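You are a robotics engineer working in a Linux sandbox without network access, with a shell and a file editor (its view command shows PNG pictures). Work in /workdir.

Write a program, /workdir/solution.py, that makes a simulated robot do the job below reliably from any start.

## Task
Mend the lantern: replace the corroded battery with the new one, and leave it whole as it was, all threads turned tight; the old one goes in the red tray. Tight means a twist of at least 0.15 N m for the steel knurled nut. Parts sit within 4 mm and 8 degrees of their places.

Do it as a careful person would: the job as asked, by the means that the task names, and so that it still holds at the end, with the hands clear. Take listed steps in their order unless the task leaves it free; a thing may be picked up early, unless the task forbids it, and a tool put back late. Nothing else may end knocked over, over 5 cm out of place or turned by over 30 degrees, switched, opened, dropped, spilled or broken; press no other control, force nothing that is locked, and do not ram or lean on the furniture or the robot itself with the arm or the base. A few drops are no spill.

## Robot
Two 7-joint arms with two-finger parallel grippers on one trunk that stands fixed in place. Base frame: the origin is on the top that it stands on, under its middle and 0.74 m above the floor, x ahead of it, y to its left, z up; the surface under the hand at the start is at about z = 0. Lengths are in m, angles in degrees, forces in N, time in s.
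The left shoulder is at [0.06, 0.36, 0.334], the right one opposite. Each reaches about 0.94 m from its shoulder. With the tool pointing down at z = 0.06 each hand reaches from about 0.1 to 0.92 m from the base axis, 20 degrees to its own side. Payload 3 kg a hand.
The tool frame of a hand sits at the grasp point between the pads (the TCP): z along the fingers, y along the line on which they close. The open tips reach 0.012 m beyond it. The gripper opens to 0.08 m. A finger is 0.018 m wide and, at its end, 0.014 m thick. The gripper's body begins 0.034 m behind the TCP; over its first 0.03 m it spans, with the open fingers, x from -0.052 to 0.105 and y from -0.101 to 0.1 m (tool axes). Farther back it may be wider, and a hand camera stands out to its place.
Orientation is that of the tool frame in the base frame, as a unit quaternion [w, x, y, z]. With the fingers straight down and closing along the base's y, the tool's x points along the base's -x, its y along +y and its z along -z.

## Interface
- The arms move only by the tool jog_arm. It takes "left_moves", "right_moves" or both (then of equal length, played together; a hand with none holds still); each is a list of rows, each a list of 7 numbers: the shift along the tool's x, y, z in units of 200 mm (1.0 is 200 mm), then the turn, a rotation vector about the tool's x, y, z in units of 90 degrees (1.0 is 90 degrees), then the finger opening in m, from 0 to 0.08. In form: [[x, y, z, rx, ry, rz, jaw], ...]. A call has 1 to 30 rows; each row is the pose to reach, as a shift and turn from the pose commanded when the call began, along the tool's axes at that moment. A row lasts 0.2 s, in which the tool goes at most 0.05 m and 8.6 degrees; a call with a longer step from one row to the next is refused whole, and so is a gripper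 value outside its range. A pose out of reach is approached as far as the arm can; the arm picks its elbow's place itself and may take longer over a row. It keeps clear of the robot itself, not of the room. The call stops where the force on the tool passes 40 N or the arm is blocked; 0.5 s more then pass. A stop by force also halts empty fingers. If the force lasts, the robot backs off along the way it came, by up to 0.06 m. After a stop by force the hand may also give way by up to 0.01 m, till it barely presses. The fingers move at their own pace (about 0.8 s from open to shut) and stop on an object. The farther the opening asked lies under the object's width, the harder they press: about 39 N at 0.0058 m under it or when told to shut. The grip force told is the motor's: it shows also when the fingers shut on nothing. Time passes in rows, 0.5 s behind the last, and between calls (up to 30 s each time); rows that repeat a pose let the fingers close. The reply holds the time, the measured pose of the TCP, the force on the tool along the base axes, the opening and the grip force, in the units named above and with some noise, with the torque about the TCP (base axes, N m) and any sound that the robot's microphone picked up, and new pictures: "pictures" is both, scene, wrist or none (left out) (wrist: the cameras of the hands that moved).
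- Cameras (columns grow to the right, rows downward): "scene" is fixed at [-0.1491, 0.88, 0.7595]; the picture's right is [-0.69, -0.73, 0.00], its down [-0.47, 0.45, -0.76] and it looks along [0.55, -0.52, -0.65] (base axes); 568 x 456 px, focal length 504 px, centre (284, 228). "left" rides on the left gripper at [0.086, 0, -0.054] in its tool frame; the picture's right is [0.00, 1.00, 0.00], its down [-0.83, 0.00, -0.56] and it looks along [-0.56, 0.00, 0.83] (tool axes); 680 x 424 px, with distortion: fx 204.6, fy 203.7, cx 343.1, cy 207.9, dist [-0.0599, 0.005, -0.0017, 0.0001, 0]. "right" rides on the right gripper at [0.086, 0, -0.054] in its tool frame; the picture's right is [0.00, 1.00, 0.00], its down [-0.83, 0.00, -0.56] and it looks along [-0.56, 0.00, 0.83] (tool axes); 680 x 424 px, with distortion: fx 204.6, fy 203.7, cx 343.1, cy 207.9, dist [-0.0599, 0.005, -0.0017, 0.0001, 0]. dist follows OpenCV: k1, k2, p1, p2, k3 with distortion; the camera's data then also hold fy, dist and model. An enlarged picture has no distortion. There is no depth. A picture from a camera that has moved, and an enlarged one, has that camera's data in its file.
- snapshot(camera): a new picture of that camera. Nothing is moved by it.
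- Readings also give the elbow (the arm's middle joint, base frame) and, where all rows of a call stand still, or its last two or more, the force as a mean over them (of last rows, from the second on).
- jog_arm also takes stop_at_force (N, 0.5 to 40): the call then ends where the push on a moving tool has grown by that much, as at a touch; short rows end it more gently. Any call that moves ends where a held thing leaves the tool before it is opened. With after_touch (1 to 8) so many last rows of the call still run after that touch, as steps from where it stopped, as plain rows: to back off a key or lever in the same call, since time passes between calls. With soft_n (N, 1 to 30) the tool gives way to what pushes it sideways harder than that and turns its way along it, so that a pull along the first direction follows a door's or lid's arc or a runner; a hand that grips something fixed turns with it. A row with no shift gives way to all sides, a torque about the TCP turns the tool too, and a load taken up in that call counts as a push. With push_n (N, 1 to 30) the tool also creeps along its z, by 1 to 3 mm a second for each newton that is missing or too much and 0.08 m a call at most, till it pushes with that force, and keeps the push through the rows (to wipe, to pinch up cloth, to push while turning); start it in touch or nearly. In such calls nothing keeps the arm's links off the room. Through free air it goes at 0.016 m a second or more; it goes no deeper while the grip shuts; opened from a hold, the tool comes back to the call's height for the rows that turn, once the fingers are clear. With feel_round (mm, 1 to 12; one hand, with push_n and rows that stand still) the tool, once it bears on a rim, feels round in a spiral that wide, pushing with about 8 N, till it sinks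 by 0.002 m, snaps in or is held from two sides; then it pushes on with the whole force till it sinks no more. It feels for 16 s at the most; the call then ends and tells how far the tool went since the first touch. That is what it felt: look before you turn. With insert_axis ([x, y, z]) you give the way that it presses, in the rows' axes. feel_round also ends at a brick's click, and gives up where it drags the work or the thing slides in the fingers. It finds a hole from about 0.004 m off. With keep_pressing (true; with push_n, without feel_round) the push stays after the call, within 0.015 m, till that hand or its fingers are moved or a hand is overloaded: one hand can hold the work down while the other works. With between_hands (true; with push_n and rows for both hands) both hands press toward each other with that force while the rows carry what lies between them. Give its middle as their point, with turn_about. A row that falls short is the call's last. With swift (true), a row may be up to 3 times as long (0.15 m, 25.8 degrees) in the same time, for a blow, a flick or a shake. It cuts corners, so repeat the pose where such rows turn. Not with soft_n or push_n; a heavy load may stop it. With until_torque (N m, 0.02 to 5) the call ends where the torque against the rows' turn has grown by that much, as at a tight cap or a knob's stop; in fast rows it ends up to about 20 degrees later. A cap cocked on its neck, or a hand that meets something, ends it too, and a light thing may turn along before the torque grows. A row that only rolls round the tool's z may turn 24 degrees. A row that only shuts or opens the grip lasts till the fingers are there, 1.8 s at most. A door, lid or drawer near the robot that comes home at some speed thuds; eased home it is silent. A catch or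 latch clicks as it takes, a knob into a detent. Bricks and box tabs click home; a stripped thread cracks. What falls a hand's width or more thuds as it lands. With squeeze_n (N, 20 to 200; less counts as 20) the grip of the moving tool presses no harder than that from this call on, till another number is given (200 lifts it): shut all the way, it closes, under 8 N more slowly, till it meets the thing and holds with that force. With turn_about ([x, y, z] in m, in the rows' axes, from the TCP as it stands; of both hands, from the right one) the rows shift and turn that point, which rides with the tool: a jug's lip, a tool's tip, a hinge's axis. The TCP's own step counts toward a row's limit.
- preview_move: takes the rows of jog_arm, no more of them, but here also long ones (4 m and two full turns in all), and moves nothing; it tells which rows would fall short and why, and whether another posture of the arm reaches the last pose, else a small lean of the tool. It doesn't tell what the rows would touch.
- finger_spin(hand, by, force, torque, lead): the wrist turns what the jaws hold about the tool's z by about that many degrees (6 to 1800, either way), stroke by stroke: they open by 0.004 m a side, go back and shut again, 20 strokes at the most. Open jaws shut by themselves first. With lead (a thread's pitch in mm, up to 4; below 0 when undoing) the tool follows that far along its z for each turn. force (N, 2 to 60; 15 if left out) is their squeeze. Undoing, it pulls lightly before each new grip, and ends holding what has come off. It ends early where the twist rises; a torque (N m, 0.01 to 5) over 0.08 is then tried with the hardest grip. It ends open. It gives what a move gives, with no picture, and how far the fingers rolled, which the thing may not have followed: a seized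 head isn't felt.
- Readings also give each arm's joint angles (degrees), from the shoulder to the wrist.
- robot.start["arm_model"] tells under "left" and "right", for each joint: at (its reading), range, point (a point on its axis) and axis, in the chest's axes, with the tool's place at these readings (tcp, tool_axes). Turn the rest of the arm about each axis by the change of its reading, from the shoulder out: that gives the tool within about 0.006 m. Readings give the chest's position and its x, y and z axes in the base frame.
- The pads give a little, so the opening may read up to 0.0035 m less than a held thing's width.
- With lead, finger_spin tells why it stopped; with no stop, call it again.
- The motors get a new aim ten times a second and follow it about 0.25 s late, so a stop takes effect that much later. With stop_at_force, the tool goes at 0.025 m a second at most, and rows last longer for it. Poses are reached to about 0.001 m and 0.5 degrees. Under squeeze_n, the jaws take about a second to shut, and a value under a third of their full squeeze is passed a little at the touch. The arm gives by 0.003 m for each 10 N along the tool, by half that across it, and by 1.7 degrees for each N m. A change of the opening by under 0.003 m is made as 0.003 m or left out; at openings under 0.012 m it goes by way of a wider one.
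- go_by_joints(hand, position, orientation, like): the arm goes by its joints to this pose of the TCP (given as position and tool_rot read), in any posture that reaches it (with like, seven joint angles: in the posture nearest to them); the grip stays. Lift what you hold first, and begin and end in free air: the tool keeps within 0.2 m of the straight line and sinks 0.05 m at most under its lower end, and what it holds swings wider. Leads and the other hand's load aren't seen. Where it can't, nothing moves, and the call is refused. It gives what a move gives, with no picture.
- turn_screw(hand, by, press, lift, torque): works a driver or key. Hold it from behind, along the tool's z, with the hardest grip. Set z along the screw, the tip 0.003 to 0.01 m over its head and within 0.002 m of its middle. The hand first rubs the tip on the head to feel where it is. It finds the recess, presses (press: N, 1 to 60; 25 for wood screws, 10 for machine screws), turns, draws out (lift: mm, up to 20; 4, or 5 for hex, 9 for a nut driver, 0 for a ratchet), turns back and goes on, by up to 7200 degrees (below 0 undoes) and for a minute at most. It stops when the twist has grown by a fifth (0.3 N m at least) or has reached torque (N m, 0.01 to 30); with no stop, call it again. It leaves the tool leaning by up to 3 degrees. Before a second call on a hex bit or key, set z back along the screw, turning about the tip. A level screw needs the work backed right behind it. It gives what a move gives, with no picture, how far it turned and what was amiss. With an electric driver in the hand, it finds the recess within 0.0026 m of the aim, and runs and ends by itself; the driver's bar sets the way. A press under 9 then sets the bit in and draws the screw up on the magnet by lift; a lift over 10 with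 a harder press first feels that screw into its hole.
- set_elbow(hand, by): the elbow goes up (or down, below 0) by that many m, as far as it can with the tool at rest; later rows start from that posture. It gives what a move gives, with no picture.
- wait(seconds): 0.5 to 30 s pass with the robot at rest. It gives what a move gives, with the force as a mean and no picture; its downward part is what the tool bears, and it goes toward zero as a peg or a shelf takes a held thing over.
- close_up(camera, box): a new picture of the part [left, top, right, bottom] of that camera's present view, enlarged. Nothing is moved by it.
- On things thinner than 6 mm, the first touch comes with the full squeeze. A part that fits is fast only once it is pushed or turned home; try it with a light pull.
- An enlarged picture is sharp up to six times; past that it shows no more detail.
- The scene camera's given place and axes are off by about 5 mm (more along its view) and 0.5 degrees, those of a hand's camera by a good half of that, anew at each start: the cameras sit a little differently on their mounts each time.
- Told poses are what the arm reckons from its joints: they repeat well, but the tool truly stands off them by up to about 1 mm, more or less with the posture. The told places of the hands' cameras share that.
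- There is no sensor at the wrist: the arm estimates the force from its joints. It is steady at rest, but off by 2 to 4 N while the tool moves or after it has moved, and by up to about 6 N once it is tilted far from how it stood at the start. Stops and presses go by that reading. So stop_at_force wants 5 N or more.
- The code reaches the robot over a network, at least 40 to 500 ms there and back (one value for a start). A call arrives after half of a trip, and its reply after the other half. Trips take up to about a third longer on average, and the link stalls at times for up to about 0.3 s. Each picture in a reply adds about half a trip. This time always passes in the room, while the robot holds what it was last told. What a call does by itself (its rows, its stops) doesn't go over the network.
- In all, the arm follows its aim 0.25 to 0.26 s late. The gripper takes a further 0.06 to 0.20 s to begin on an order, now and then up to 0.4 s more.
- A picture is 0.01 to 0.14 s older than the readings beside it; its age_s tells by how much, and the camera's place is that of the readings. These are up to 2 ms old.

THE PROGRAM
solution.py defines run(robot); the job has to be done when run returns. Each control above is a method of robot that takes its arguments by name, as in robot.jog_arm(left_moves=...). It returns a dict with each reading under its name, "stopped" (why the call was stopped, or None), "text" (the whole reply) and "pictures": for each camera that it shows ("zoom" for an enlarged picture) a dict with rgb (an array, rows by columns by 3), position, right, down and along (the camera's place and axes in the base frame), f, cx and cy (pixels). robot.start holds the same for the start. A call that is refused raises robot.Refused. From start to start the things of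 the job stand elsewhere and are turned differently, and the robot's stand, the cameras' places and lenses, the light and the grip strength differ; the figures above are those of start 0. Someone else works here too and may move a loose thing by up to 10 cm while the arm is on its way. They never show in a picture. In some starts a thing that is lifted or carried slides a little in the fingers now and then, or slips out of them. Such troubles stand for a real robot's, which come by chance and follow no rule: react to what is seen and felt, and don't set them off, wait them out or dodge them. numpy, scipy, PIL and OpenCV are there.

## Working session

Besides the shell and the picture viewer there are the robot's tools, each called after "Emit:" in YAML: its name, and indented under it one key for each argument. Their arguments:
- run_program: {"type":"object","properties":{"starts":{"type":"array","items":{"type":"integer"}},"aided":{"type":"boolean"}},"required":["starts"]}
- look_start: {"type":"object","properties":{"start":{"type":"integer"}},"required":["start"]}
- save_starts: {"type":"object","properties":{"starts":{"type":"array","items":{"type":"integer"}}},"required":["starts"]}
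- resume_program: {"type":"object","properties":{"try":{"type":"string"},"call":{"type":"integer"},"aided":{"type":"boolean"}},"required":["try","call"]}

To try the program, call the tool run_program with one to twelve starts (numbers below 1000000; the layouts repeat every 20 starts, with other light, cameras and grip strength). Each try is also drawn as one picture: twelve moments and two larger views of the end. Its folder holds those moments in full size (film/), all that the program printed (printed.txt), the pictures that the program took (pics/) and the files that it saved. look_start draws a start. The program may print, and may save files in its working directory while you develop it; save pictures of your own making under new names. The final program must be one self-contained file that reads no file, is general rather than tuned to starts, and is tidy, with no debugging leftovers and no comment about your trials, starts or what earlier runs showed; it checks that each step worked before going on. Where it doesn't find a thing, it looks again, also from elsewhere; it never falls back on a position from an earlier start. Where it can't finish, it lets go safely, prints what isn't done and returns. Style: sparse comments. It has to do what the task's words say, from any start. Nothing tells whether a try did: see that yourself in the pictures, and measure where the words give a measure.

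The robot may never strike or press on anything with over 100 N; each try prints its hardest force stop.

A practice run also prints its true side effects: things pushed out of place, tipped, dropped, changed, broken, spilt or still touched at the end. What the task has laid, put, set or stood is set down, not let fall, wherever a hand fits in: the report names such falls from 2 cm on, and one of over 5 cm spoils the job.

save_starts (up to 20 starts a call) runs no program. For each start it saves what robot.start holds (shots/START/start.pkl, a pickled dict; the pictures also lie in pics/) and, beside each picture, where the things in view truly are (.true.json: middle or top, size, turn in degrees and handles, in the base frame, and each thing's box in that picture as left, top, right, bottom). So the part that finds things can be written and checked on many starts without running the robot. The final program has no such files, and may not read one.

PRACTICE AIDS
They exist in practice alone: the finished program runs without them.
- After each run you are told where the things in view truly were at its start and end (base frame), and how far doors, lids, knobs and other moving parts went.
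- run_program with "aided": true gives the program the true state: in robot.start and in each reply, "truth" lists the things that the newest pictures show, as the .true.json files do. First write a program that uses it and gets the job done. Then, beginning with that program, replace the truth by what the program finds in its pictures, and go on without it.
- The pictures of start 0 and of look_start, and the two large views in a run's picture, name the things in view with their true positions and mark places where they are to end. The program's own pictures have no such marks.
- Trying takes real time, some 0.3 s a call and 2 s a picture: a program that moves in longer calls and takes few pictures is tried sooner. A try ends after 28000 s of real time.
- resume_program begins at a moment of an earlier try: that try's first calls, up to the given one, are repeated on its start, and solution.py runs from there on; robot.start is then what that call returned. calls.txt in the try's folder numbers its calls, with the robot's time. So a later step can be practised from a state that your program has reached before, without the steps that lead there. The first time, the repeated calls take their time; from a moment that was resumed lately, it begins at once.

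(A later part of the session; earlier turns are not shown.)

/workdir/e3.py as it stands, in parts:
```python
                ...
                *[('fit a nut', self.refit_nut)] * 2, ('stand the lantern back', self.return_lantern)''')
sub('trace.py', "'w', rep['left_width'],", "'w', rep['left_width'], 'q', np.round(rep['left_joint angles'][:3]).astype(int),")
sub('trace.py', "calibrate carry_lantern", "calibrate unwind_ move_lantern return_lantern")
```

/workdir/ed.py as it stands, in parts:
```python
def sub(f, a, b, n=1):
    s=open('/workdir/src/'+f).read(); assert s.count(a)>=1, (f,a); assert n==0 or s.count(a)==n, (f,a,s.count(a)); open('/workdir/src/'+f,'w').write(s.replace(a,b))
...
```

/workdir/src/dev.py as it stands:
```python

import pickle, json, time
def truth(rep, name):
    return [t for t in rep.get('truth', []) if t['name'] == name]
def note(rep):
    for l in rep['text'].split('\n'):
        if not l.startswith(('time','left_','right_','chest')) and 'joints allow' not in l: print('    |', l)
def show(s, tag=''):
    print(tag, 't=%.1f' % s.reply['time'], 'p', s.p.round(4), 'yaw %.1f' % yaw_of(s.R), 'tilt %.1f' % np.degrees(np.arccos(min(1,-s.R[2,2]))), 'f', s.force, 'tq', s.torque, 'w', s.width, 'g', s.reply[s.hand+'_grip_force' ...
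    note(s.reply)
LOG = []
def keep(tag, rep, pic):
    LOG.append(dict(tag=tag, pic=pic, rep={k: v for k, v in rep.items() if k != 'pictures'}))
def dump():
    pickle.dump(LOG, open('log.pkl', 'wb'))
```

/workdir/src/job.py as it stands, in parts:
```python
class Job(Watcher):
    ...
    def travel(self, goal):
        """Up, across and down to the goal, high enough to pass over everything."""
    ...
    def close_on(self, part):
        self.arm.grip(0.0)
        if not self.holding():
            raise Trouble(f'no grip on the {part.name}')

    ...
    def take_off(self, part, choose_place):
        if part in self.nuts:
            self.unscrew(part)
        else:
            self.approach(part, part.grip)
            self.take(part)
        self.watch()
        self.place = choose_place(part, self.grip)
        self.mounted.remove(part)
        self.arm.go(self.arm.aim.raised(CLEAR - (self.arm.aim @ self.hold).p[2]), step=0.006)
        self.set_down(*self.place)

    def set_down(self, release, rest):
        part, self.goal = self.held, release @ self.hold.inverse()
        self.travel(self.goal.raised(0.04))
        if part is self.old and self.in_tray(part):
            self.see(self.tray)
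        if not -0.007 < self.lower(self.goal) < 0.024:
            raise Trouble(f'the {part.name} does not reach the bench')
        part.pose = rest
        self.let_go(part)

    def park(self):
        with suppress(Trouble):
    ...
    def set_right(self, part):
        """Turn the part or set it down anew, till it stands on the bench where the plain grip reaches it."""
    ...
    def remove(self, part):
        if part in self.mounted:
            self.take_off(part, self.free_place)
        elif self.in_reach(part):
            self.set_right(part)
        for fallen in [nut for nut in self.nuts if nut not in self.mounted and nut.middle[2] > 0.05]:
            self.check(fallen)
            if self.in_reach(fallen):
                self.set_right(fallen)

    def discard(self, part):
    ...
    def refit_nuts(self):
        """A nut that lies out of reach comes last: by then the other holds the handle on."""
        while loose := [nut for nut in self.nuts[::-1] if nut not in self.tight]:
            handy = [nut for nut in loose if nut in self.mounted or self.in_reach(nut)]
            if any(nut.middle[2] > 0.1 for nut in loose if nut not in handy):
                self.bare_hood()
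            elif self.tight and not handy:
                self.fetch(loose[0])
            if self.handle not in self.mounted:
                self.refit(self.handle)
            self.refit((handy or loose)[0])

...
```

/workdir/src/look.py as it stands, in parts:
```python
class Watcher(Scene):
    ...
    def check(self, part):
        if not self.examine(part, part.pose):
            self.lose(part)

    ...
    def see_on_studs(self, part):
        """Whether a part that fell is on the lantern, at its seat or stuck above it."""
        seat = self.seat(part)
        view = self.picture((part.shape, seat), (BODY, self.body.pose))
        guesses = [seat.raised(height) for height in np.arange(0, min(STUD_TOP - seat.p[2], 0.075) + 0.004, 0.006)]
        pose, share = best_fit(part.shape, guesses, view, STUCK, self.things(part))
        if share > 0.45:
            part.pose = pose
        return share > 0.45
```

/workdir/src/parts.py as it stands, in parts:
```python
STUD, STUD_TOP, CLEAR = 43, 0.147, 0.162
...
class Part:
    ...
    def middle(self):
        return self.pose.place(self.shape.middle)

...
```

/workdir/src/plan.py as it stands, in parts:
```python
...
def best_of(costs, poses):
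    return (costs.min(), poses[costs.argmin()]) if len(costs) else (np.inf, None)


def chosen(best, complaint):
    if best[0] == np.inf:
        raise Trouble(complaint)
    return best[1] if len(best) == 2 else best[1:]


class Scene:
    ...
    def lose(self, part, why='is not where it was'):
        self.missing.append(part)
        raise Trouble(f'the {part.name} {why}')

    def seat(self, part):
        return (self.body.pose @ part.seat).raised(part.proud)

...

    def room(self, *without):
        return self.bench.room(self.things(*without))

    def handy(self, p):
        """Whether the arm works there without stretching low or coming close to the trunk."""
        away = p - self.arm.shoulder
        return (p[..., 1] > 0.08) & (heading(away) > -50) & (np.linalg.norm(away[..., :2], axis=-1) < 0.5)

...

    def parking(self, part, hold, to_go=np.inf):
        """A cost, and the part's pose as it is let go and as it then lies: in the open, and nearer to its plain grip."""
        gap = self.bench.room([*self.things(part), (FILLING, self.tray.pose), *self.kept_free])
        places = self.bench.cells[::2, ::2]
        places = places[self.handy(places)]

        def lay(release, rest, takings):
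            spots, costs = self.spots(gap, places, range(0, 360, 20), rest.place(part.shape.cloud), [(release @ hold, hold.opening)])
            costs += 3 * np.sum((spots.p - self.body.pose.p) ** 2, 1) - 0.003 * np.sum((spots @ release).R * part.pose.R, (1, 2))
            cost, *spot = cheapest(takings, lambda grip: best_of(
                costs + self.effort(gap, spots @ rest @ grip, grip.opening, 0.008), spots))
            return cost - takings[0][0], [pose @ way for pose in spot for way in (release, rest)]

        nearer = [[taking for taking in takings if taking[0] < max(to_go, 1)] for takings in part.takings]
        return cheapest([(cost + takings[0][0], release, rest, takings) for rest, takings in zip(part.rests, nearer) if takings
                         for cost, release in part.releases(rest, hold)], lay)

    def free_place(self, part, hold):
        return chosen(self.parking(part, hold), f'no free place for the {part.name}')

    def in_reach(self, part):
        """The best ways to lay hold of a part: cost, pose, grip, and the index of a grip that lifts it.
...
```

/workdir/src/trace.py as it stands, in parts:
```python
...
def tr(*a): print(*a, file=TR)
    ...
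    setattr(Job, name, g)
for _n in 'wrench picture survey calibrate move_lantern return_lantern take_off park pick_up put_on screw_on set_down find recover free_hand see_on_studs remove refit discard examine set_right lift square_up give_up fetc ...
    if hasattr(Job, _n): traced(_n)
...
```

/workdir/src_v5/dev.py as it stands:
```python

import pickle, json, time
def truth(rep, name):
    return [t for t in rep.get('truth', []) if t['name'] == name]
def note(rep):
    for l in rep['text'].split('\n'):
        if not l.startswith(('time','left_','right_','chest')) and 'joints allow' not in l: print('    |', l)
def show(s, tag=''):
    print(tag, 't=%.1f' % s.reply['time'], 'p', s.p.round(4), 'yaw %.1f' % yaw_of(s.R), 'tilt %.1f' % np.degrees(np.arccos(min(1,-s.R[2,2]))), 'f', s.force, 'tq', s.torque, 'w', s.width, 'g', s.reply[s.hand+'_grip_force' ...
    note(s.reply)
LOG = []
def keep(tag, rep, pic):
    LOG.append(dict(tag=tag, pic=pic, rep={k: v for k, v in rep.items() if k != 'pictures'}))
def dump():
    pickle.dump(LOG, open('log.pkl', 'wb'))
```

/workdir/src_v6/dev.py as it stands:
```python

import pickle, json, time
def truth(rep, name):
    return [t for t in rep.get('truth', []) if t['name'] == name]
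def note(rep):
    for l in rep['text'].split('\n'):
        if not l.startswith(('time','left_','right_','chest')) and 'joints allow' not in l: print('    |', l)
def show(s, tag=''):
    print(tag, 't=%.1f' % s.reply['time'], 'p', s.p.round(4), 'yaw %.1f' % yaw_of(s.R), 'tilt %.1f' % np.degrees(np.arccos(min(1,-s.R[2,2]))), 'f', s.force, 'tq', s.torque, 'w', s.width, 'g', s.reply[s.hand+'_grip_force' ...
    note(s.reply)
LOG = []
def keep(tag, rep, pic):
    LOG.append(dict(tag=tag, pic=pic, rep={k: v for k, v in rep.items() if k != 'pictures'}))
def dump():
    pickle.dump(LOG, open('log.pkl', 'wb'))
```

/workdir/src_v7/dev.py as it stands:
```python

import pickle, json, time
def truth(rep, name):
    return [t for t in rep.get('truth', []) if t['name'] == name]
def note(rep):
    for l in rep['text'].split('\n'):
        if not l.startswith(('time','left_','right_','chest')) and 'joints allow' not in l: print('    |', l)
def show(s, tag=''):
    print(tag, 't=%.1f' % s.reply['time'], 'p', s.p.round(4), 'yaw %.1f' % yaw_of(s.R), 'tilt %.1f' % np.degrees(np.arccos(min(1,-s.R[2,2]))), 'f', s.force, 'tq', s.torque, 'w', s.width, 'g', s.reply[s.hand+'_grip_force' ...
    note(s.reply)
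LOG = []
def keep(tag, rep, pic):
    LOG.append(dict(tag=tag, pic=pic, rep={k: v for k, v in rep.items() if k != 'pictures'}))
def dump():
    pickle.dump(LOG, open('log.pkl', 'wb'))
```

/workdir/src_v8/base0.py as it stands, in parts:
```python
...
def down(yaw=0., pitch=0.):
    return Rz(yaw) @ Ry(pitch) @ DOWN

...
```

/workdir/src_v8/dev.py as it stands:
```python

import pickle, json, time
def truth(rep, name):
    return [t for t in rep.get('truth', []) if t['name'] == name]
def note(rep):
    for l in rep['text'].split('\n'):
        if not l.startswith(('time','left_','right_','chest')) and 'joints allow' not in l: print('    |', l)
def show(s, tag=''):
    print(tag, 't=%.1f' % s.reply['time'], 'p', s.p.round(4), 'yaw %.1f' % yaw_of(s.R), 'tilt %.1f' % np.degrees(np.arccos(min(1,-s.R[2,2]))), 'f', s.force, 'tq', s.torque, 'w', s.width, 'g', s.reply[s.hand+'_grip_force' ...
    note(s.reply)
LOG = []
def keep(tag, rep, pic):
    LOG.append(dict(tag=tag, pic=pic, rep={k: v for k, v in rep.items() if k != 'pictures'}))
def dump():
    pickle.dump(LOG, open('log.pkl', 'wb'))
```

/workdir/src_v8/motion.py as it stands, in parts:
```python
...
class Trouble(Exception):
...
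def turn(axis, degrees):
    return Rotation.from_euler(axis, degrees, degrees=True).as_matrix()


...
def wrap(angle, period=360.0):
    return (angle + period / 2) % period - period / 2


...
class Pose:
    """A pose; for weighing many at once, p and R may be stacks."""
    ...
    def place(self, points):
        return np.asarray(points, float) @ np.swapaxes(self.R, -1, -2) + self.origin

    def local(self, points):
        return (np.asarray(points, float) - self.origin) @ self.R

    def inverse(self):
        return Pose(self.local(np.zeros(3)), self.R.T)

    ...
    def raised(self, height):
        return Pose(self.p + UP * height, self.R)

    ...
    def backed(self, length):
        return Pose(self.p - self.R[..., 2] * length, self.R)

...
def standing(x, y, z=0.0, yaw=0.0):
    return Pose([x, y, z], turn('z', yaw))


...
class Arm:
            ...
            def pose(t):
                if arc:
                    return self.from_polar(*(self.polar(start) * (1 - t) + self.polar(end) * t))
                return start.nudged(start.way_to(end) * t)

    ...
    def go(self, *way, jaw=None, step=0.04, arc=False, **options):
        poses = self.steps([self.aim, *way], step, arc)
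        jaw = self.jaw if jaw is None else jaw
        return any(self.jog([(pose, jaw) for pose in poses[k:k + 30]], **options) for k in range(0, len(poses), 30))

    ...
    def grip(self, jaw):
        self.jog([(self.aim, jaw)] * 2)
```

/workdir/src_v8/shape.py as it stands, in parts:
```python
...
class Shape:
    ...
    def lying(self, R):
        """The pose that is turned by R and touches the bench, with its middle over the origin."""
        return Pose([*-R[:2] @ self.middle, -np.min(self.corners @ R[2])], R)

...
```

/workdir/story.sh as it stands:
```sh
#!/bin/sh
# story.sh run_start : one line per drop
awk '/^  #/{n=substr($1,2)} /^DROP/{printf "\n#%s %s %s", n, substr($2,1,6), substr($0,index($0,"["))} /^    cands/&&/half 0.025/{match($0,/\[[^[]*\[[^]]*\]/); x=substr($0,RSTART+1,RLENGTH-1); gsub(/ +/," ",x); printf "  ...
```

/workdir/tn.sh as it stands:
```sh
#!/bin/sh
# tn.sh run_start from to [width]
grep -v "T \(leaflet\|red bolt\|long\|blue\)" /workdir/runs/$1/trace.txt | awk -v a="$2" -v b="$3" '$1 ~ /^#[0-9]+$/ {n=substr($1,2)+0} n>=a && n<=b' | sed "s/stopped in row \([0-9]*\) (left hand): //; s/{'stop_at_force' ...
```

```bash
cd /workdir && cp -r src src_v9 && cat > e10.py <<'EOF'
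from ed import *
sub('look.py', """        if share > 0.45:
            part.pose = pose
        return share > 0.45""", """        if share > 0.65:
            part.pose = pose
        return share > 0.65""")
sub('job.py', """            raise Trouble(f'no grip on the {part.name}')""", """            self.lose(part, 'is not between the fingers')""")
sub('job.py', """        self.arm.go(self.arm.aim.raised(CLEAR - (self.arm.aim @ self.hold).p[2]), step=0.006)
        self.set_down(*self.place)
""", """        self.arm.go(self.arm.aim.raised(CLEAR - (self.arm.aim @ self.hold).p[2]), step=0.006)
        for nut in self.fallen_on(part):
            self.tip_off(part, nut)
            self.place = choose_place(part, self.grip)
        self.set_down(*self.place)

    def tip_off(self, part, nut):
        side = np.sign(self.seat(part).local(nut.middle)[0])
        way = [pose.raised(0.003) @ self.hold.inverse() for pose in self.tipping(part, side)]
        self.travel(way[0].raised(0.02))
        self.arm.go(*way, step=0.012)
        nut.pose = standing(*part.pose.place([side * 0.065, 0, 0])[:2])
        self.arm.go(self.arm.aim.raised(0.04), step=0.006)
""")
sub('job.py', """        if part in self.mounted:
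            self.take_off(part, self.free_place)
        elif self.in_reach(part):
            self.set_right(part)
        for fallen in [nut for nut in self.nuts if nut not in self.mounted and nut.middle[2] > 0.05]:
            self.check(fallen)
            if self.in_reach(fallen):
                self.set_right(fallen)
""", """        fallen = self.fallen()
        if part in self.mounted:
            self.take_off(part, self.free_place)
        elif self.in_reach(part):
            self.set_right(part)
        for nut in fallen:
            self.check(nut)
            if self.in_reach(nut):
                self.set_right(nut)
""")
sub('job.py', """            if any(nut.middle[2] > 0.1 for nut in loose if nut not in handy):""", """            if any(nut not in handy for nut in self.fallen()):""")
sub('plan.py', """    def room(self, *without):
""", """    def fallen(self):
        \"\"\"The nuts that lie loose on top of the lantern.\"\"\"
        return [nut for nut in self.nuts if nut not in self.mounted and nut.middle[2] > 0.12]

    def fallen_on(self, part):
        return [nut for nut in self.fallen() if part is self.handle and abs(self.seat(part).local(nut.middle)[1]) < 0.012]

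    def room(self, *without):
""")
sub('plan.py', """    def free_place(self, part, hold):
""", """    def tipping(self, part, side):
        \"\"\"Poses that tilt a part to one end on the bench, with room for what slides off it.\"\"\"
        way = [part.shape.lying(turn('y', side * angle)) for angle in range(0, 46, 9)]
        spots, costs = self.spots(self.room(part), self.places(), range(0, 360, 20), part.shape.cloud * [2, 1, 0],
                                  [(pose @ part.grip, part.grip.opening) for pose in way[::5]])
        spot = chosen(best_of(costs + self.remoteness(spots), spots), f'no room to tilt the {part.name}')
        return [spot @ pose for pose in way]

    def free_place(self, part, hold):
""")
sub('plan.py', """        places = self.bench.cells[::2, ::2]
        places = places[self.handy(places)]

        def lay(release, rest, takings):
            spots, costs = self.spots(gap, places, range(0, 360, 20), rest.place(part.shape.cloud), [(release @ hold, hold.opening)])
            costs += 3 * np.sum((spots.p - self.body.pose.p) ** 2, 1) - 0.003 * np.sum((spots @ release).R * part.pose.R, (1, 2))
""", """
        def lay(release, rest, takings):
            spots, costs = self.bench_spots(gap, rest.place(part.shape.cloud), [(release @ hold, hold.opening)])
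            costs -= 0.003 * np.sum((spots @ release).R * part.pose.R, (1, 2))
""")
sub('plan.py', """        spots, costs = self.spots(self.room(part), self.places(), range(0, 360, 20), part.shape.cloud * [2, 1, 0],
                                  [(pose @ part.grip, part.grip.opening) for pose in way[::5]])
        spot = chosen(best_of(costs + self.remoteness(spots), spots), f'no room to tilt the {part.name}')
""", """        tools = [(pose @ part.grip, part.grip.opening) for pose in (way[0], way[-1])]
        spots, costs = self.bench_spots(self.room(part), part.shape.cloud * [2, 1, 0], tools)
        spot = chosen(best_of(costs, spots), f'no room to tilt the {part.name}')
""")
sub('plan.py', """    def parking(self, part, hold, to_go=np.inf):
""", """    def bench_spots(self, gap, cloud, tools):
        places = self.bench.cells[::2, ::2]
        spots, costs = self.spots(gap, places[self.handy(places)], range(0, 360, 20), cloud, tools)
        return spots, costs + 3 * np.sum((spots.p - self.body.pose.p) ** 2, 1)

    def parking(self, part, hold, to_go=np.inf):
""")
sub('trace.py', "look_on_lantern bare_hood'", "look_on_lantern bare_hood tip_off'")
EOF
python3 e10.py && cat > src/x12.py <<'EOF'


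QUIET = True
DONE = []
def _leave(self, x, y, z):
    part = self.held; DONE.append(part)
    side = np.sign(x); want = self.body.pose.yaw + (0 if side > 0 else 180)
    flip = abs(wrap(want + 45)) > 90
    R = down(want + 180, -20) if flip else down(want, 20)
    def at(x, z): return Pose(self.body.pose.place([x, y, z + 0.007]) - R[:, 2] * 0.009, R)
    self.travel(at(x + side * 0.006, 0.19))
    self.arm.go(at(x + side * 0.006, z), step=0.004, stop_at_force=7)
    self.arm.go(at(x, z), step=0.002, stop_at_force=7)
    tr('DROP', part.name, np.array([x, y, z]))
    self.arm.grip(self.grip.opening)
    self.arm.go(self.arm.aim.backed(0.08), step=0.01)
    self.arm.grip(0.0)
    raise Trouble('slip')
def _case(self): return int(self.home.p[1] > 0.39)
def _far(self): return 0.017 + 0.0045 * (int(abs(self.home.p[0]) * 1e4) % 2)
_sd = Job.set_down
def _sd2(self, release, rest):
    if self.held is self.nuts[0] and not DONE and _case(self):
        _leave(self, -_far(self), 0.002, 0.134)
    return _sd(self, release, rest)
Job.set_down = _sd2
_po = Job.put_on
def _po2(self, part):
    if part in self.nuts and not hasattr(part, 'once'):
        part.once = True
        if _case(self):
            if part is self.nuts[1]: _leave(self, 0.0385 - _far(self), 0.0, 0.134)
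        elif part is self.nuts[1]: _leave(self, _far(self), -0.002, 0.134)
        else: _leave(self, _far(self) - 0.0385, 0.001, 0.134)
    return _po(self, part)
Job.put_on = _po2
EOF
./build.sh trace.py x12.py
```

```text
1830 solution.py
```

```bash
cd /workdir && cat > e10.py <<'EOF'
from ed import *
sub('plan.py', """    def fallen(self):
        \"\"\"The nuts that lie loose on top of the lantern.\"\"\"
        return [nut for nut in self.nuts if nut not in self.mounted and nut.middle[2] > 0.12]
""", """    def fallen(self, height=0.12):
        \"\"\"The nuts that lie loose on the lantern, above that height.\"\"\"
        return [nut for nut in self.nuts if nut not in self.mounted and nut.middle[2] > height]
""")
sub('job.py', "        fallen = self.fallen()\n", "        fallen = self.fallen(0.05)\n")
EOF
python3 e10.py && ./build.sh trace.py x12.py
```

```text
1830 solution.py
```

Emit:
run_program:
  starts: [230,231,232,236]
  aided: true

```text
start 230: the program ran to its end; ended at 3438 s after 1171 calls; force stops 0; side effects: none; picture: runs/045_start230/film.png
truly, at the start (base frame, m): orange lantern middle [0.261, 0.389, 0.074], turned -69.0 degrees; new battery middle [0.297, 0.268, 0.053], turned -93.0 degrees; lantern hood middle [0.282, 0.397, 0.101], turned -69.0 degrees; lantern handle middle [0.282, 0.397, 0.147], turned -69.0 degrees; steel knurled nut middle [0.267, 0.438, 0.138], turned -69.0 degrees; steel knurled nut middle [0.297, 0.357, 0.138], turned -69.0 degrees; scrap tray top [0.275, 0.571, 0.004], turned -110.0 degrees; leaflet middle [0.59, 0.384, 0.133], turned -83.0 degrees; leaflet middle [0.582, -0.12, 0.133], turned -90.0 degrees; red bolt carton middle [0.408, 0.284, 0.01], turned -98.0 degrees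; long valve cover middle [0.398, 0.03, 0.007], turned -90.0 degrees; red tray middle [0.275, 0.571, 0.015], turned -110.0 degrees; rubber valve cap middle [0.283, 0.048, 0.006], turned -90.0 degrees; rubber valve cap middle [0.283, 0.094, 0.006], turned -90.0 degrees; refilled battery middle [0.298, -0.12, 0.058], turned -90.0 degrees; rubber valve cap middle [0.283, 0.002, 0.006], turned -90.0 degrees
truly, at the end (base frame, m): orange lantern middle [0.359, 0.408, 0.074], turned -83.0 degrees; new battery middle [0.297, 0.268, 0.053], turned -93.0 degrees; lantern hood middle [0.381, 0.41, 0.102], turned -83.0 degrees; lantern handle middle [0.381, 0.41, 0.147], turned -83.0 degrees; steel knurled nut middle [0.382, 0.423, 0.138], turned 118.0 degrees; steel knurled nut middle [0.386, 0.368, 0.138], turned -83.0 degrees; scrap tray top [0.275, 0.571, 0.004], turned -110.0 degrees; plate pack middle [0.371, -0.416, 0.06], turned -90.0 degrees; leaflet middle [0.59, 0.384, 0.133], turned -83.0 degrees; plate pack middle [0.371, -0.478, 0.06], turned -90.0 degrees; plate pack middle [0.265, -0.416, 0.06], turned -90.0 degrees; plate pack middle [0.265, -0.478, 0.06], turned -90.0 degrees; red bolt carton middle [0.408, 0.284, 0.01], turned -98.0 degrees; drying board middle [0.318, -0.478, 0.01], turned -90.0 degrees
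truly, parts that move: flat brown box inner wall turns from 90 (shut) to 0 (open) degrees: 0 at the start, 0 to 0 on the way, 0 at the end; flat brown box right front ear turns from 90 (shut) to 0 (open) degrees: -0 at the start, -0 to -0 on the way, -0 at the end; flat brown box wall top turns from 90 (shut) to 0 (open) degrees: -0 at the start, -0 to -0 on the way, -0 at the end; flat brown box front wall turns from 90 (shut) to 0 (open) degrees: -0 at the start, -0 to -0 on the way, -0 at the end; flat brown box right side turns from 90 (shut) to 0 (open) degrees: -0 at the start, -0 to -0 on the way, -0 at the end
Stopped: the nut is nowhere to be seen. Not done: take off the nut; take off the nut; take off the handle; take off the hood; take off the contact bridge; put the corroded battery in the tray; fit the new battery; fit the contact bridge; fit the hood; fit the handle; fit and tighten the nuts; stand the lantern back; lift the hand clear
t=3438 calls=1171

start 231: the program ran to its end; ended at 1988 s after 874 calls; force stops 0; side effects: none; picture: runs/045_start231/film.png
truly, at the start (base frame, m): orange lantern middle [0.287, 0.368, 0.074], turned -81.0 degrees; new battery middle [0.252, 0.224, 0.053], turned -111.0 degrees; lantern hood middle [0.309, 0.372, 0.101], turned -81.0 degrees; lantern handle middle [0.309, 0.372, 0.147], turned -81.0 degrees; steel knurled nut middle [0.303, 0.415, 0.138], turned -81.0 degrees; steel knurled nut middle [0.316, 0.33, 0.138], turned -81.0 degrees; scrap tray top [0.324, 0.636, 0.004], turned -121.0 degrees; leaflet middle [0.582, -0.12, 0.133], turned -90.0 degrees; leaflet middle [0.586, 0.407, 0.133], turned -96.0 degrees; red tray middle [0.324, 0.636, 0.015], turned -121.0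 degrees; long valve cover middle [0.398, 0.03, 0.007], turned -90.0 degrees; refilled battery middle [0.298, -0.12, 0.058], turned -90.0 degrees; rubber valve cap middle [0.283, 0.048, 0.006], turned -90.0 degrees; rubber valve cap middle [0.283, 0.002, 0.006], turned -90.0 degrees; rubber valve cap middle [0.283, 0.094, 0.006], turned -90.0 degrees; red bolt carton middle [0.408, 0.284, 0.01], turned -98.0 degrees
truly, at the end (base frame, m): orange lantern middle [0.287, 0.37, 0.074], turned -81.0 degrees; lantern hood middle [0.31, 0.373, 0.101], turned -81.0 degrees; lantern handle middle [0.309, 0.372, 0.147], turned -81.0 degrees; steel knurled nut middle [0.303, 0.416, 0.138], turned 126.0 degrees; steel knurled nut middle [0.317, 0.331, 0.138], turned 0.0 degrees; corroded battery middle [0.325, 0.634, 0.057], turned -75.0 degrees; scrap tray top [0.324, 0.636, 0.004], turned -121.0 degrees; red bolt carton middle [0.408, 0.284, 0.01], turned -98.0 degrees; leaflet middle [0.586, 0.407, 0.133], turned -96.0 degrees; plate pack middle [0.371, -0.416, 0.06], turned -90.0 degrees; plate pack middle [0.371, -0.478, 0.06], turned -90.0 degrees; plate pack middle [0.265, -0.416, 0.06], turned -90.0 degrees; plate pack middle [0.265, -0.478, 0.06], turned -90.0 degrees; red tray middle [0.324, 0.636, 0.015], turned -121.0 degrees; drying board middle [0.318, -0.478, 0.01], turned -90.0 degrees; rubber valve cap middle [0.283, 0.094, 0.006], turned -90.0 degrees
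truly, parts that move: flat brown box inner wall turns from 90 (shut) to 0 (open) degrees: 0 at the start, 0 to 0 on the way, 0 at the end; flat brown box right front ear turns from 90 (shut) to 0 (open) degrees: -0 at the start, -0 to -0 on the way, -0 at the end; flat brown box wall top turns from 90 (shut) to 0 (open) degrees: -0 at the start, -0 to -0 on the way, -0 at the end; flat brown box front wall turns from 90 (shut) to 0 (open) degrees: -0 at the start, -0 to -0 on the way, -0 at the end; flat brown box right side turns from 90 (shut) to 0 (open) degrees: -0 at the start, -0 to -0 on the way, -0 at the end; flat brown box right back ear turns from 90 (shut) to 0 (open) degrees: 0 at the start, 0 to 0 on the way, 0 at the end; flat brown box left front ear turns from 90 (shut) to 0 (open) degrees: -0 at the start, -0 to -0 on the way, -0 at the end
t=1988 calls=874

start 232: the program ran to its end; ended at 3891 s after 1381 calls; force stops 0; side effects: none; picture: runs/045_start232/film.png
truly, at the start (base frame, m): orange lantern middle [0.299, 0.413, 0.074], turned -79.0 degrees; new battery middle [0.331, 0.223, 0.053], turned -84.0 degrees; lantern hood middle [0.321, 0.417, 0.101], turned -79.0 degrees; lantern handle middle [0.321, 0.417, 0.147], turned -79.0 degrees; steel knurled nut middle [0.313, 0.459, 0.138], turned -79.0 degrees; steel knurled nut middle [0.329, 0.375, 0.138], turned -79.0 degrees; scrap tray top [0.295, 0.578, 0.004], turned -67.0 degrees; leaflet middle [0.549, 0.467, 0.133], turned -91.0 degrees; red tray middle [0.295, 0.578, 0.015], turned -67.0 degrees; leaflet middle [0.582, -0.12, 0.133], turned -90.0 degrees; red bolt carton middle [0.408, 0.284, 0.01], turned -98.0 degrees; long valve cover middle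 [0.398, 0.03, 0.007], turned -90.0 degrees; refilled battery middle [0.298, -0.12, 0.058], turned -90.0 degrees
truly, at the end (base frame, m): orange lantern middle [0.339, 0.421, 0.074], turned -83.0 degrees; new battery middle [0.362, 0.425, 0.058], turned -83.0 degrees; lantern hood middle [0.361, 0.424, 0.102], turned -83.0 degrees; lantern handle middle [0.362, 0.424, 0.147], turned -83.0 degrees; steel knurled nut middle [0.174, 0.668, 0.007], turned 156.0 degrees; steel knurled nut middle [0.362, 0.413, 0.138], turned 173.0 degrees; corroded battery middle [0.295, 0.577, 0.057], turned -91.0 degrees; scrap tray top [0.295, 0.578, 0.004], turned -67.0 degrees; plate pack middle [0.371, -0.416, 0.06], turned -90.0 degrees; plate pack middle [0.371, -0.478, 0.06], turned -90.0 degrees; plate pack middle [0.265, -0.416, 0.06], turned -90.0 degrees; plate pack middle [0.265, -0.478, 0.06], turned -90.0 degrees; red bolt carton middle [0.408, 0.284, 0.01], turned -98.0 degrees; drying board middle [0.318, -0.478, 0.01], turned -90.0 degrees; leaflet middle [0.549, 0.467, 0.133], turned -91.0 degrees; rubber valve cap middle [0.283, 0.094, 0.006], turned -90.0 degrees
truly, parts that move: flat brown box right front ear turns from 90 (shut) to 0 (open) degrees: -0 at the start, -0 to -0 on the way, -0 at the end; flat brown box inner wall turns from 90 (shut) to 0 (open) degrees: 0 at the start, 0 to 0 on the way, 0 at the end; flat brown box wall top turns from 90 (shut) to 0 (open) degrees: -0 at the start, -0 to -0 on the way, -0 at the end; flat brown box front wall turns from 90 (shut) to 0 (open) degrees: -0 at the start, -0 to -0 on the way, -0 at the end; flat brown box right side turns from 90 (shut) to 0 (open) degrees: -0 at the start, -0 to -0 on the way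, -0 at the end
Stopped: the nut is nowhere to be seen. Not done: fit and tighten the nuts; stand the lantern back; lift the hand clear
t=3891 calls=1381

start 236: the program ran to its end; ended at 2153 s after 880 calls; force stops 0; side effects: none; picture: runs/045_start236/film.png
truly, at the start (base frame, m): orange lantern middle [0.275, 0.367, 0.074], turned -109.0 degrees; new battery middle [0.265, 0.213, 0.053], turned -88.0 degrees; lantern hood middle [0.297, 0.359, 0.101], turned -109.0 degrees; lantern handle middle [0.297, 0.359, 0.147], turned -109.0 degrees; steel knurled nut middle [0.311, 0.4, 0.138], turned -109.0 degrees; steel knurled nut middle [0.283, 0.319, 0.138], turned -109.0 degrees; scrap tray top [0.303, 0.58, 0.004], turned -56.0 degrees; red tray middle [0.303, 0.58, 0.015], turned -56.0 degrees; leaflet middle [0.582, -0.12, 0.133], turned -90.0 degrees; leaflet middle [0.607, 0.396, 0.133], turned -86.0 degrees; red bolt carton middle [0.408, 0.284, 0.01], turned -98.0 degrees; long valve cover middle [0.398, 0.03, 0.007], turned -90.0 degrees; refilled battery middle [0.298, -0.12, 0.058], turned -90.0 degrees; rubber valve cap middle [0.283, 0.002, 0.006], turned -90.0 degrees; rubber valve cap middle [0.283, 0.048, 0.006], turned -90.0 degrees; rubber valve cap middle [0.283, 0.094, 0.006], turned -90.0 degrees
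truly, at the end (base frame, m): orange lantern middle [0.277, 0.368, 0.074], turned -110.0 degrees; lantern hood middle [0.298, 0.36, 0.101], turned -110.0 degrees; lantern handle middle [0.298, 0.36, 0.147], turned -110.0 degrees; steel knurled nut middle [0.313, 0.401, 0.138], turned -176.0 degrees; steel knurled nut middle [0.284, 0.32, 0.138], turned 47.0 degrees; corroded battery middle [0.302, 0.58, 0.057], turned -91.0 degrees; scrap tray top [0.303, 0.58, 0.004], turned -56.0 degrees; red bolt carton middle [0.408, 0.284, 0.01], turned -98.0 degrees; plate pack middle [0.371, -0.416, 0.06], turned -90.0 degrees; leaflet middle [0.607, 0.396, 0.133], turned -86.0 degrees; plate pack middle [0.371, -0.478, 0.06], turned -90.0 degrees; plate pack middle [0.265, -0.416, 0.06], turned -90.0 degrees; plate pack middle [0.265, -0.478, 0.06], turned -90.0 degrees; red tray middle [0.303, 0.58, 0.015], turned -56.0 degrees; rubber valve cap middle [0.283, 0.094, 0.006], turned -90.0 degrees; drying board middle [0.318, -0.478, 0.01], turned -90.0 degrees
truly, parts that move: flat brown box right front ear turns from 90 (shut) to 0 (open) degrees: -0 at the start, -0 to -0 on the way, -0 at the end; flat brown box inner wall turns from 90 (shut) to 0 (open) degrees: 0 at the start, 0 to 0 on the way, 0 at the end; flat brown box wall top turns from 90 (shut) to 0 (open) degrees: -0 at the start, -0 to -0 on the way, -0 at the end; flat brown box front wall turns from 90 (shut) to 0 (open) degrees: -0 at the start, -0 to -0 on the way, -0 at the end; flat brown box right side turns from 90 (shut) to 0 (open) degrees: -0 at the start, -0 to -0 on the way, -0 at the end; flat brown box left front ear turns from 90 (shut) to 0 (open) degrees: -0 at the start, -0 to -0 on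 the way, -0 at the end; flat brown box left side turns from 90 (shut) to 0 (open) degrees: -0 at the start, -0 to -0 on the way, -0 at the end
t=2153 calls=880
```

```bash
cd /workdir && for s in 230 231 232 236; do ./story.sh 045_start$s 700; grep -c "^TIP_OFF" runs/045_start$s/trace.txt; done; ./tn.sh 045_start230 95 180 | grep "cands nut half 0.[123]\|T steel" | cut -c1-190; grep "cands nut half 0.13" runs/045_start232/trace.txt | head -4 | cut -c1-190
```

```text
 ML
#95 nut [-0.017  0.002  0.134] studs0.54 {0.48 0.77 r0 [358 408 73]} {0.15 0.33 r1 [494 412 11]} {0.14 0.28 r1 [480 514 11]} {0.09 0.21 r2 [482 576 20]} {0.14 0.31 r1 [495 410 11]} {0.16 0.31 r1 [508 311 11]} {} {0.12 0.24 r1 [409 98 11]} {0.09 0.19 r2 [494 82 7]} {0.08 0.20 r1 [ 60 449 11]} {0.16 0.34 r1 [481 511 11]} {0.17 0.37 r1 [495 410 11]} {} !219(the nut is nowhere to be seen) studs0.37 {0.50 0.78 r0 [358 408 73]} {0.14 0.29 r1 [495 411 11]} {0.13 0.27 r1 [481 512 11]} {0.10 0.24 r1 [487 580 23]} {0.14 0.28 r1 [495 411 11]} {0.18 0.34 r1 [508 311 11]} {} {0.17 0.32 r1 [506 315 11]} {0.10 0.20 r1 [409 97 11]} {0.11 0.24 r1 [485 780 11]} {0.12 0.26 r1 [481 510 11]} {0.09 0.20 r2 [479 5
0
 ML G {0.49 0.85 r0 [462 640 52]}
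#318 nut [ 0.017 -0.002  0.134] studs0.33 {0.43 0.71 r0 [355 401 73]} {0.17 0.33 r1 [491 356 11]} {0.07 0.19 r1 [498 463 21]} {0.12 0.29 r1 [498 408 11]} {0.13 0.24 r1 [491 358 11]} {0.07 0.26 r1 [516 578 11]} {0.08 0.24 r1 [ 69 274 11]} {0.10 0.20 r1 [388 97 11]} {} {0.11 0.26 r2 [489 306 7]} {0.15 0.29 r1 [491 355 11]} {} !433(the nut is nowhere to be seen) studs0.33 {0.43 0.70 r0 [355 401 73]} {0.15 0.31 r1 [491 355 11]} {0.09 0.26 r1 [498 461 23]} {0.10 0.25 r1 [490 359 23]} {0.16 0.33 r1 [491 354 11]} {0.11 0.23 r1 [511 559 11]} {0.18 0.34 r1 [500 457 11]} {0.09 0.17 r1 [387 97 11]} {0.07 0.17 r2 [ 72 274 7]} {0.11 0.25 r2 [488 306 7]} {0.35 0.86 r0 [381 397 138]} {0.48 0.63 r1 [173 646
#630 nut [-0.0215  0.001   0.134 ] studs0.43 {0.42 0.70 r0 [355 401 73]} {0.45 0.89 r0 [374 425 138]} {0.74 0.83 r0 [440 583 7]}
2
 ML
#95 nut [-0.0215  0.002   0.134 ] studs0.51 {0.49 0.81 r0 [350 411 73]} {0.33 0.71 r0 [370 432 138]} {0.40 0.79 r0 [370 433 138]} G {0.46 0.55 r0 [174 667 7]} G {0.44 0.65 r0 [339 210 52]}
#371 nut [0.017 0.    0.134] studs0.30 {0.47 0.78 r0 [338 421 73]} {0.15 0.33 r1 [455 409 11]} {0.19 0.39 r1 [457 507 11]} {0.11 0.23 r2 [456 268 7]} {0.17 0.40 r1 [455 408 21]} {0.10 0.31 r1 [454 338 11]} {0.08 0.27 r1 [452 535 11]} {} {0.10 0.23 r2 [494 85 7]} {0.10 0.27 r1 [ 63 448 11]} {0.12 0.27 r1 [448 331 11]} {0.16 0.39 r1 [457 451 11]} !486(the nut is nowhere to be seen) studs0.35 {0.46 0.76 r0 [338 420 73]} {0.17 0.36 r1 [455 413 11]} {0.11 0.24 r2 [456 268 7]} {0.15 0.32 r1 [457 506 11]} {0.15 0.32 r1 [455 409 11]} {0.05 0.19 r2 [389 448 132]} {0.07 0.21 r1 [495 86 23]} {0.09 0.21 r2 [468 668 7]} {0.08 0.24 r1 [ 60 448 11]} {0.12 0.29 r1 [447 304 23]} {0.08 0.20 r2 [464 547 7]} {0
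0
 ML G {0.60 0.88 r0 [318 180 52]}
#317 nut [ 0.017 -0.002  0.134] studs0.33 {0.42 0.70 r0 [354 403 73]} {0.45 0.82 r0 [377 391 138]} {0.46 0.61 r1 [186 674 11]} G {0.44 0.61 r1 [419 700 11]} G {0.76 0.88 r0 [458 653 7]}
#437 nut [-0.0215  0.001   0.134 ] studs0.53 {0.44 0.74 r0 [354 404 73]} {0.17 0.35 r1 [505 530 11]} {0.09 0.25 r1 [511 478 11]} {0.15 0.33 r1 [512 435 11]} {0.20 0.37 r1 [520 329 11]} {0.13 0.29 r1 [522 263 11]} {0.15 0.29 r1 [512 430 11]} {0.09 0.20 r1 [532 188 11]} {0.09 0.27 r1 [ 58 449 11]} {0.28 0.82 r0 [377 422 138]} {} !564(the nut is not where it was) {0.63 0.71 r2 [443 646 7]} G !603(the hand met something at the nut) G !609(the nut is not where it was) {0.77 0.89 r0 [461 666 7]} G {0.78 0.88 r0 [348 219 7]} G {0.44 0.58 r1 [327 219 11]} G {0.36 0.50 r1 [345 219 11]} G {0.81 0.91 r0 [378 208 7]}
2
      T steel knurled nut (0.382, 0.423, 0.138, 118.0, 0)
    cands nut half 0.13 3.6s [0.23 0.46 r1 [493 411  11]] [0.17 0.36 r2 [497 413   7]] [0.14 0.40 r0 [476 514  25]] [0.12 0.33 r2 [476 514  25]]
    cands nut half 0.2 7.5s [0.21 0.46 r2 [497 412   7]] [0.21 0.44 r2 [482 515   7]] [0.19 0.47 r0 [503 314  25]] [0.16 0.43 r1 [504 315  29]]
    cands nut half 0.35 10.7s [0.20 0.49 r1 [394 123  29]] [0.16 0.45 r1 [520  94  11]] [0.14 0.40 r1 [520  97  11]] [0.14 0.45 r2 [ 57 443   7]]
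    cands nut half 0.13 4.8s [0.39 0.71 r0 [370 433 138]] [0.29 0.55 r1 [370 435 142]] [0.29 0.50 r2 [370 433 138]] [0.25 0.48 r1 [368 434 142]]
    cands nut half 0.13 5.8s [0.30 0.57 r1 [454 413  11]] [0.23 0.43 r1 [456 408  11]] [0.21 0.44 r2 [459 412   7]] [0.19 0.48 r2 [452 407  25]]
    cands nut half 0.13 3.5s [0.22 0.46 r1 [447 301  11]] [0.21 0.42 r0 [454 409   7]] [0.21 0.55 r1 [459 553  11]] [0.17 0.36 r2 [457 512   7]]
    cands nut half 0.13 5.2s [0.31 0.57 r1 [458 410  11]] [0.26 0.46 r1 [455 411  11]] [0.20 0.50 r2 [452 406  25]] [0.17 0.38 r2 [458 266   7]]
```

```bash
cd /workdir && grep -l "finds.pkl" t*.py mc*.py lost.py dev.py; cat dev.py | head -70; tail -40 $(grep -l "finds.pkl" t*.py | tail -1)
```

```text
t33.py
mc.py
lost.py
import json, pickle, glob, sys, time
for f in ('motion','camera','shape','parts','bench','plan','look','job'): exec(open(f'/workdir/src/{f}.py').read())
from PIL import Image
np.set_printoptions(precision=4,suppress=True,linewidth=200)
def loadpic(path):
    d=json.load(open(path.replace('.png','.json'))); d['rgb']=np.array(Image.open(path).convert('RGB')); return d
def draw(view, items, others=(), scale=1, crop=None, spacing=3):
    im=cv2.resize(view.rgb.astype(np.uint8),None,fx=scale,fy=scale,interpolation=cv2.INTER_CUBIC)
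    allp=[]
    for shape,pose in items:
        P,_,_=shape.outline(pose,view,spacing,[*others,*[i for i in items if i[0] is not shape or i[1] is not pose]])
        uv=(view.project(P)+0.5)*scale-0.5; allp.append(uv)
        for u,v in uv: cv2.circle(im,(int(round(u*8)),int(round(v*8))),4,(0,255,255),-1,cv2.LINE_AA,3)
    if crop:
        a=np.vstack(allp)
        if len(a):
            lo=np.maximum(a.min(0)-crop,0).astype(int); hi=(a.max(0)+crop).astype(int); im=im[lo[1]:hi[1],lo[0]:hi[0]]
    return im
def sheet(ims,out,cols=3,w=600,h=420,labels=None):
    M=np.zeros((h*((len(ims)+cols-1)//cols),w*cols,3),np.uint8)
    for k,im in enumerate(ims):
        s=min(w/im.shape[1],h/im.shape[0]); im=cv2.resize(im,(int(im.shape[1]*s),int(im.shape[0]*s)),interpolation=cv2.INTER_AREA if s<1 else cv2.INTER_CUBIC).copy()
        if labels: cv2.putText(im,str(labels[k]),(3,14),0,0.45,(255,255,0),1,cv2.LINE_AA)
        M[k//cols*h:k//cols*h+im.shape[0],k%cols*w:k%cols*w+im.shape[1]]=im
    Image.fromarray(M).save(out)
def onto(shape,P):
    d=shape.b-shape.a; t=np.clip(np.einsum('pek,ek->pe',P[:,None]-shape.a,d)/np.sum(d*d,1),0,1)
    Q=shape.a+t[...,None]*d; k=np.argmin(np.sum((Q-P[:,None])**2,2),1); return Q[np.arange(len(P)),k]
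def dimfit(make,dims,free,groups,calibrate=True,stages=(0.002,0.002,0.001,0.001,0.0005,0.0005,0,0),sig=3.0):
    """groups: [pose,views,doubt,others]"""
    dims=dict(dims); nd=len(free); mounts=[]
    for g in groups:
        if not any(g[1][0].lens.mount is m for m in mounts): mounts.append(g[1][0].lens.mount)
    for reach in stages:
        S=make(**dims); Sd=[make(**{**dims,k:dims[k]+0.05}) for k in free]
        prior=np.concatenate([np.full(nd,sig)]+[MOUNT if calibrate else np.full(6,1e-9)]*len(mounts)+[g[2] for g in groups]); n=len(prior)
        H=np.eye(n); gr=np.zeros(n); st=[]
        for gi,(pose,views,doubt,others) in enumerate(groups):
            mi=[i for i,m in enumerate(mounts) if m is views[0].lens.mount][0]
            for v in views:
                scale=v.focal[0]/np.linalg.norm(pose.place(S.corners.mean(0))-v.camera().p); span=int(np.clip(reach*scale,2,30))
                P,ac,ti=S.outline(pose,v,3,others(pose) if callable(others) else others)
                if len(P)<5: continue
                uv=v.project(P); off,w=nearest_edges(v,uv,ac,ti,span); Pl=pose.local(P)
                J=np.zeros((len(P),n))
                for k in range(nd): J[:,k]=np.sum((v.project(pose.place(onto(Sd[k],Pl)))-uv)*ac,1)/0.05
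                for k,d in enumerate(np.eye(6)*1e-5):
                    J[:,nd+6*mi+k]=np.sum((v.project(P,d)-uv)*ac,1)*1e5
                    J[:,nd+6*len(mounts)+6*gi+k]=np.sum((v.project(pose.nudged(d).place(Pl))-uv)*ac,1)*1e5
                J*=prior; W=w/(1+(off/(0.35*span))**2)/span
                H+=J.T@(J*W[:,None]); gr+=J.T@(off*W); st.append((round(float(np.mean((w>0)&(abs(off)<1))),2),round(float(np.median(abs(off[w>0]))),2)))
        step=np.linalg.solve(H,gr)*prior
        for k,name in enumerate(free): dims[name]+=step[k]
        for mi,m in enumerate(mounts): m+=step[nd+6*mi:nd+6*mi+6]
        for gi,g in enumerate(groups): o=nd+6*len(mounts)+6*gi; g[0]=g[0].nudged(step[o:o+6])
    sd=np.sqrt(np.diag(np.linalg.inv(H)))*prior
    print({k:(round(float(dims[k]),2),round(float(sd[i]),2)) for i,k in enumerate(free)}); print(st)
    for m in mounts: print('mount',m)
    for g in groups: print('  pose',g[0].p,round(g[0].yaw,2),round(tilt(g[0]),2))
    return dims
def shape_by(name):
    sc=Scene(None)
    if name in ('WHOLE','LIDDED','HOODED'): return joined(*[sc.body,sc.hood,sc.handle,*sc.nuts][:{'WHOLE':5,'LIDDED':3,'HOODED':2}[name]])
    return globals()[name]
def load_fit(run,f):
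    lens=Lens(); lens.mount=f['mount'].copy(); lens.cast=f['cast']
    V=[]
    for c,h in zip(f['views'],f['hands']):
        path=pic_path(run,c)
        V.append(View(loadpic(path),lens,[(hand_shape(h[0]),Pose(h[1],h[2]))]))
# replay every search of the given runs with the present solution.py
from t24 import *
import glob
def one(a):
    run,i=a; f=finds(run)[i]
    try: job,part,V=setup(run,f)
    except Exception as e: return None
    if f["call"]<14 or (len(sys.argv)>2 and f["half"][0]==0.025): return None
    load_bench(job,run); t=time.process_time()
    if f['half'][0]==0.025:
        job.look_round=lambda *a:V
        shape=job.looks_of(part)[0]
        ok=job.examine(part,Pose(f['centre']-shape.middle))
        return run,f['call'],part.name,'ex',[(part.middle*1000).round(),part.pose.R[2].round(2)] if ok else None,time.process_time()-t
    c=job.candidates(part,V,f['centre'],f['half'],part.rests,[0.018]); P=[]
    for a,b,p in c:
        m=p.place(part.shape.middle)*1000
        if all(np.linalg.norm(m-o)>30 for o in P): P.append(m.round())
    return run,f['call'],part.name,'fi',P[:3],time.process_time()-t
if __name__=='__main__':
    R=[d[5:-10] for k in ('027','028','029','031','035','036','037') for d in sorted(glob.glob(f'runs/{k}_*/finds.pkl'))]
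    A=[(r,i) for r in R for i in range(len(finds(r)))]
    with Pool(2) as p: O=p.map(one,A,chunksize=4)
    pickle.dump(O,open(sys.argv[1],'wb')); print(len(O))
```

```bash
cd /workdir && cat t24.py | head -40
```

```text
from mc5 import *
def state_at(run,call):
    F=pickle.load(open(f'runs/{run}/fits.pkl','rb'))
    f=[f for f in F if f['by']=='see' and len(f['others'])==8 and f['call']<=call][-1]
    names=[o[0] for o in f['others']]
    k=[k for k in range(1,8) if ORDER[k]==f['shape'] and ORDER[:k]+ORDER[k+1:]==names][-1]
    poses=[(p,R) for _,p,R in f['others']]; poses.insert(k,f['out'])
    return run,k,poses,tuple(i for i in range(1,8) if np.linalg.norm((poses[i][0]-poses[0][0])[:2])<0.05)
def draw(job,part):
    h=np.max([job.bench.height,*[job.bench.cover(*t) for t in job.things()]],0)
    img=cv2.applyColorMap((np.sqrt(h/0.28)*255).astype(np.uint8),cv2.COLORMAP_JET); img[h==0]=255
    img[(h==0)&~job.handy(job.bench.cells)]=200
    gap=job.bench.room([*job.things(part),(FILLING,job.tray.pose)])
    spots,costs=job.spots(gap,job.bench.cells.reshape(-1,3),range(0,360,20),part.shape.cloud,[(part.grip,part.grip.opening)])
    img[job.bench.index(spots.p)]=(150,0,150); img[job.bench.index(spots.p[costs<2])]=(0,150,150);img[job.bench.index(spots.p[costs<1])]=(0,160,0)
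    return cv2.resize(img[::-1,::-1],None,fx=3,fy=3,interpolation=0)
if __name__=='__main__':
    I=[]
    for run,word in (('035_start178','TAKE_OFF contact'),('031_start172','TAKE_OFF hood')):
        import re
        call=int(re.search(r'#(\d+) snapshot',open(f'runs/{run}/trace.txt').read().split(word)[1])[1])
        job,part=get(state_at(run,call)); print(part.name); I.append(draw(job,part))
    cv2.imwrite('v/park.png',np.hstack(I))
```

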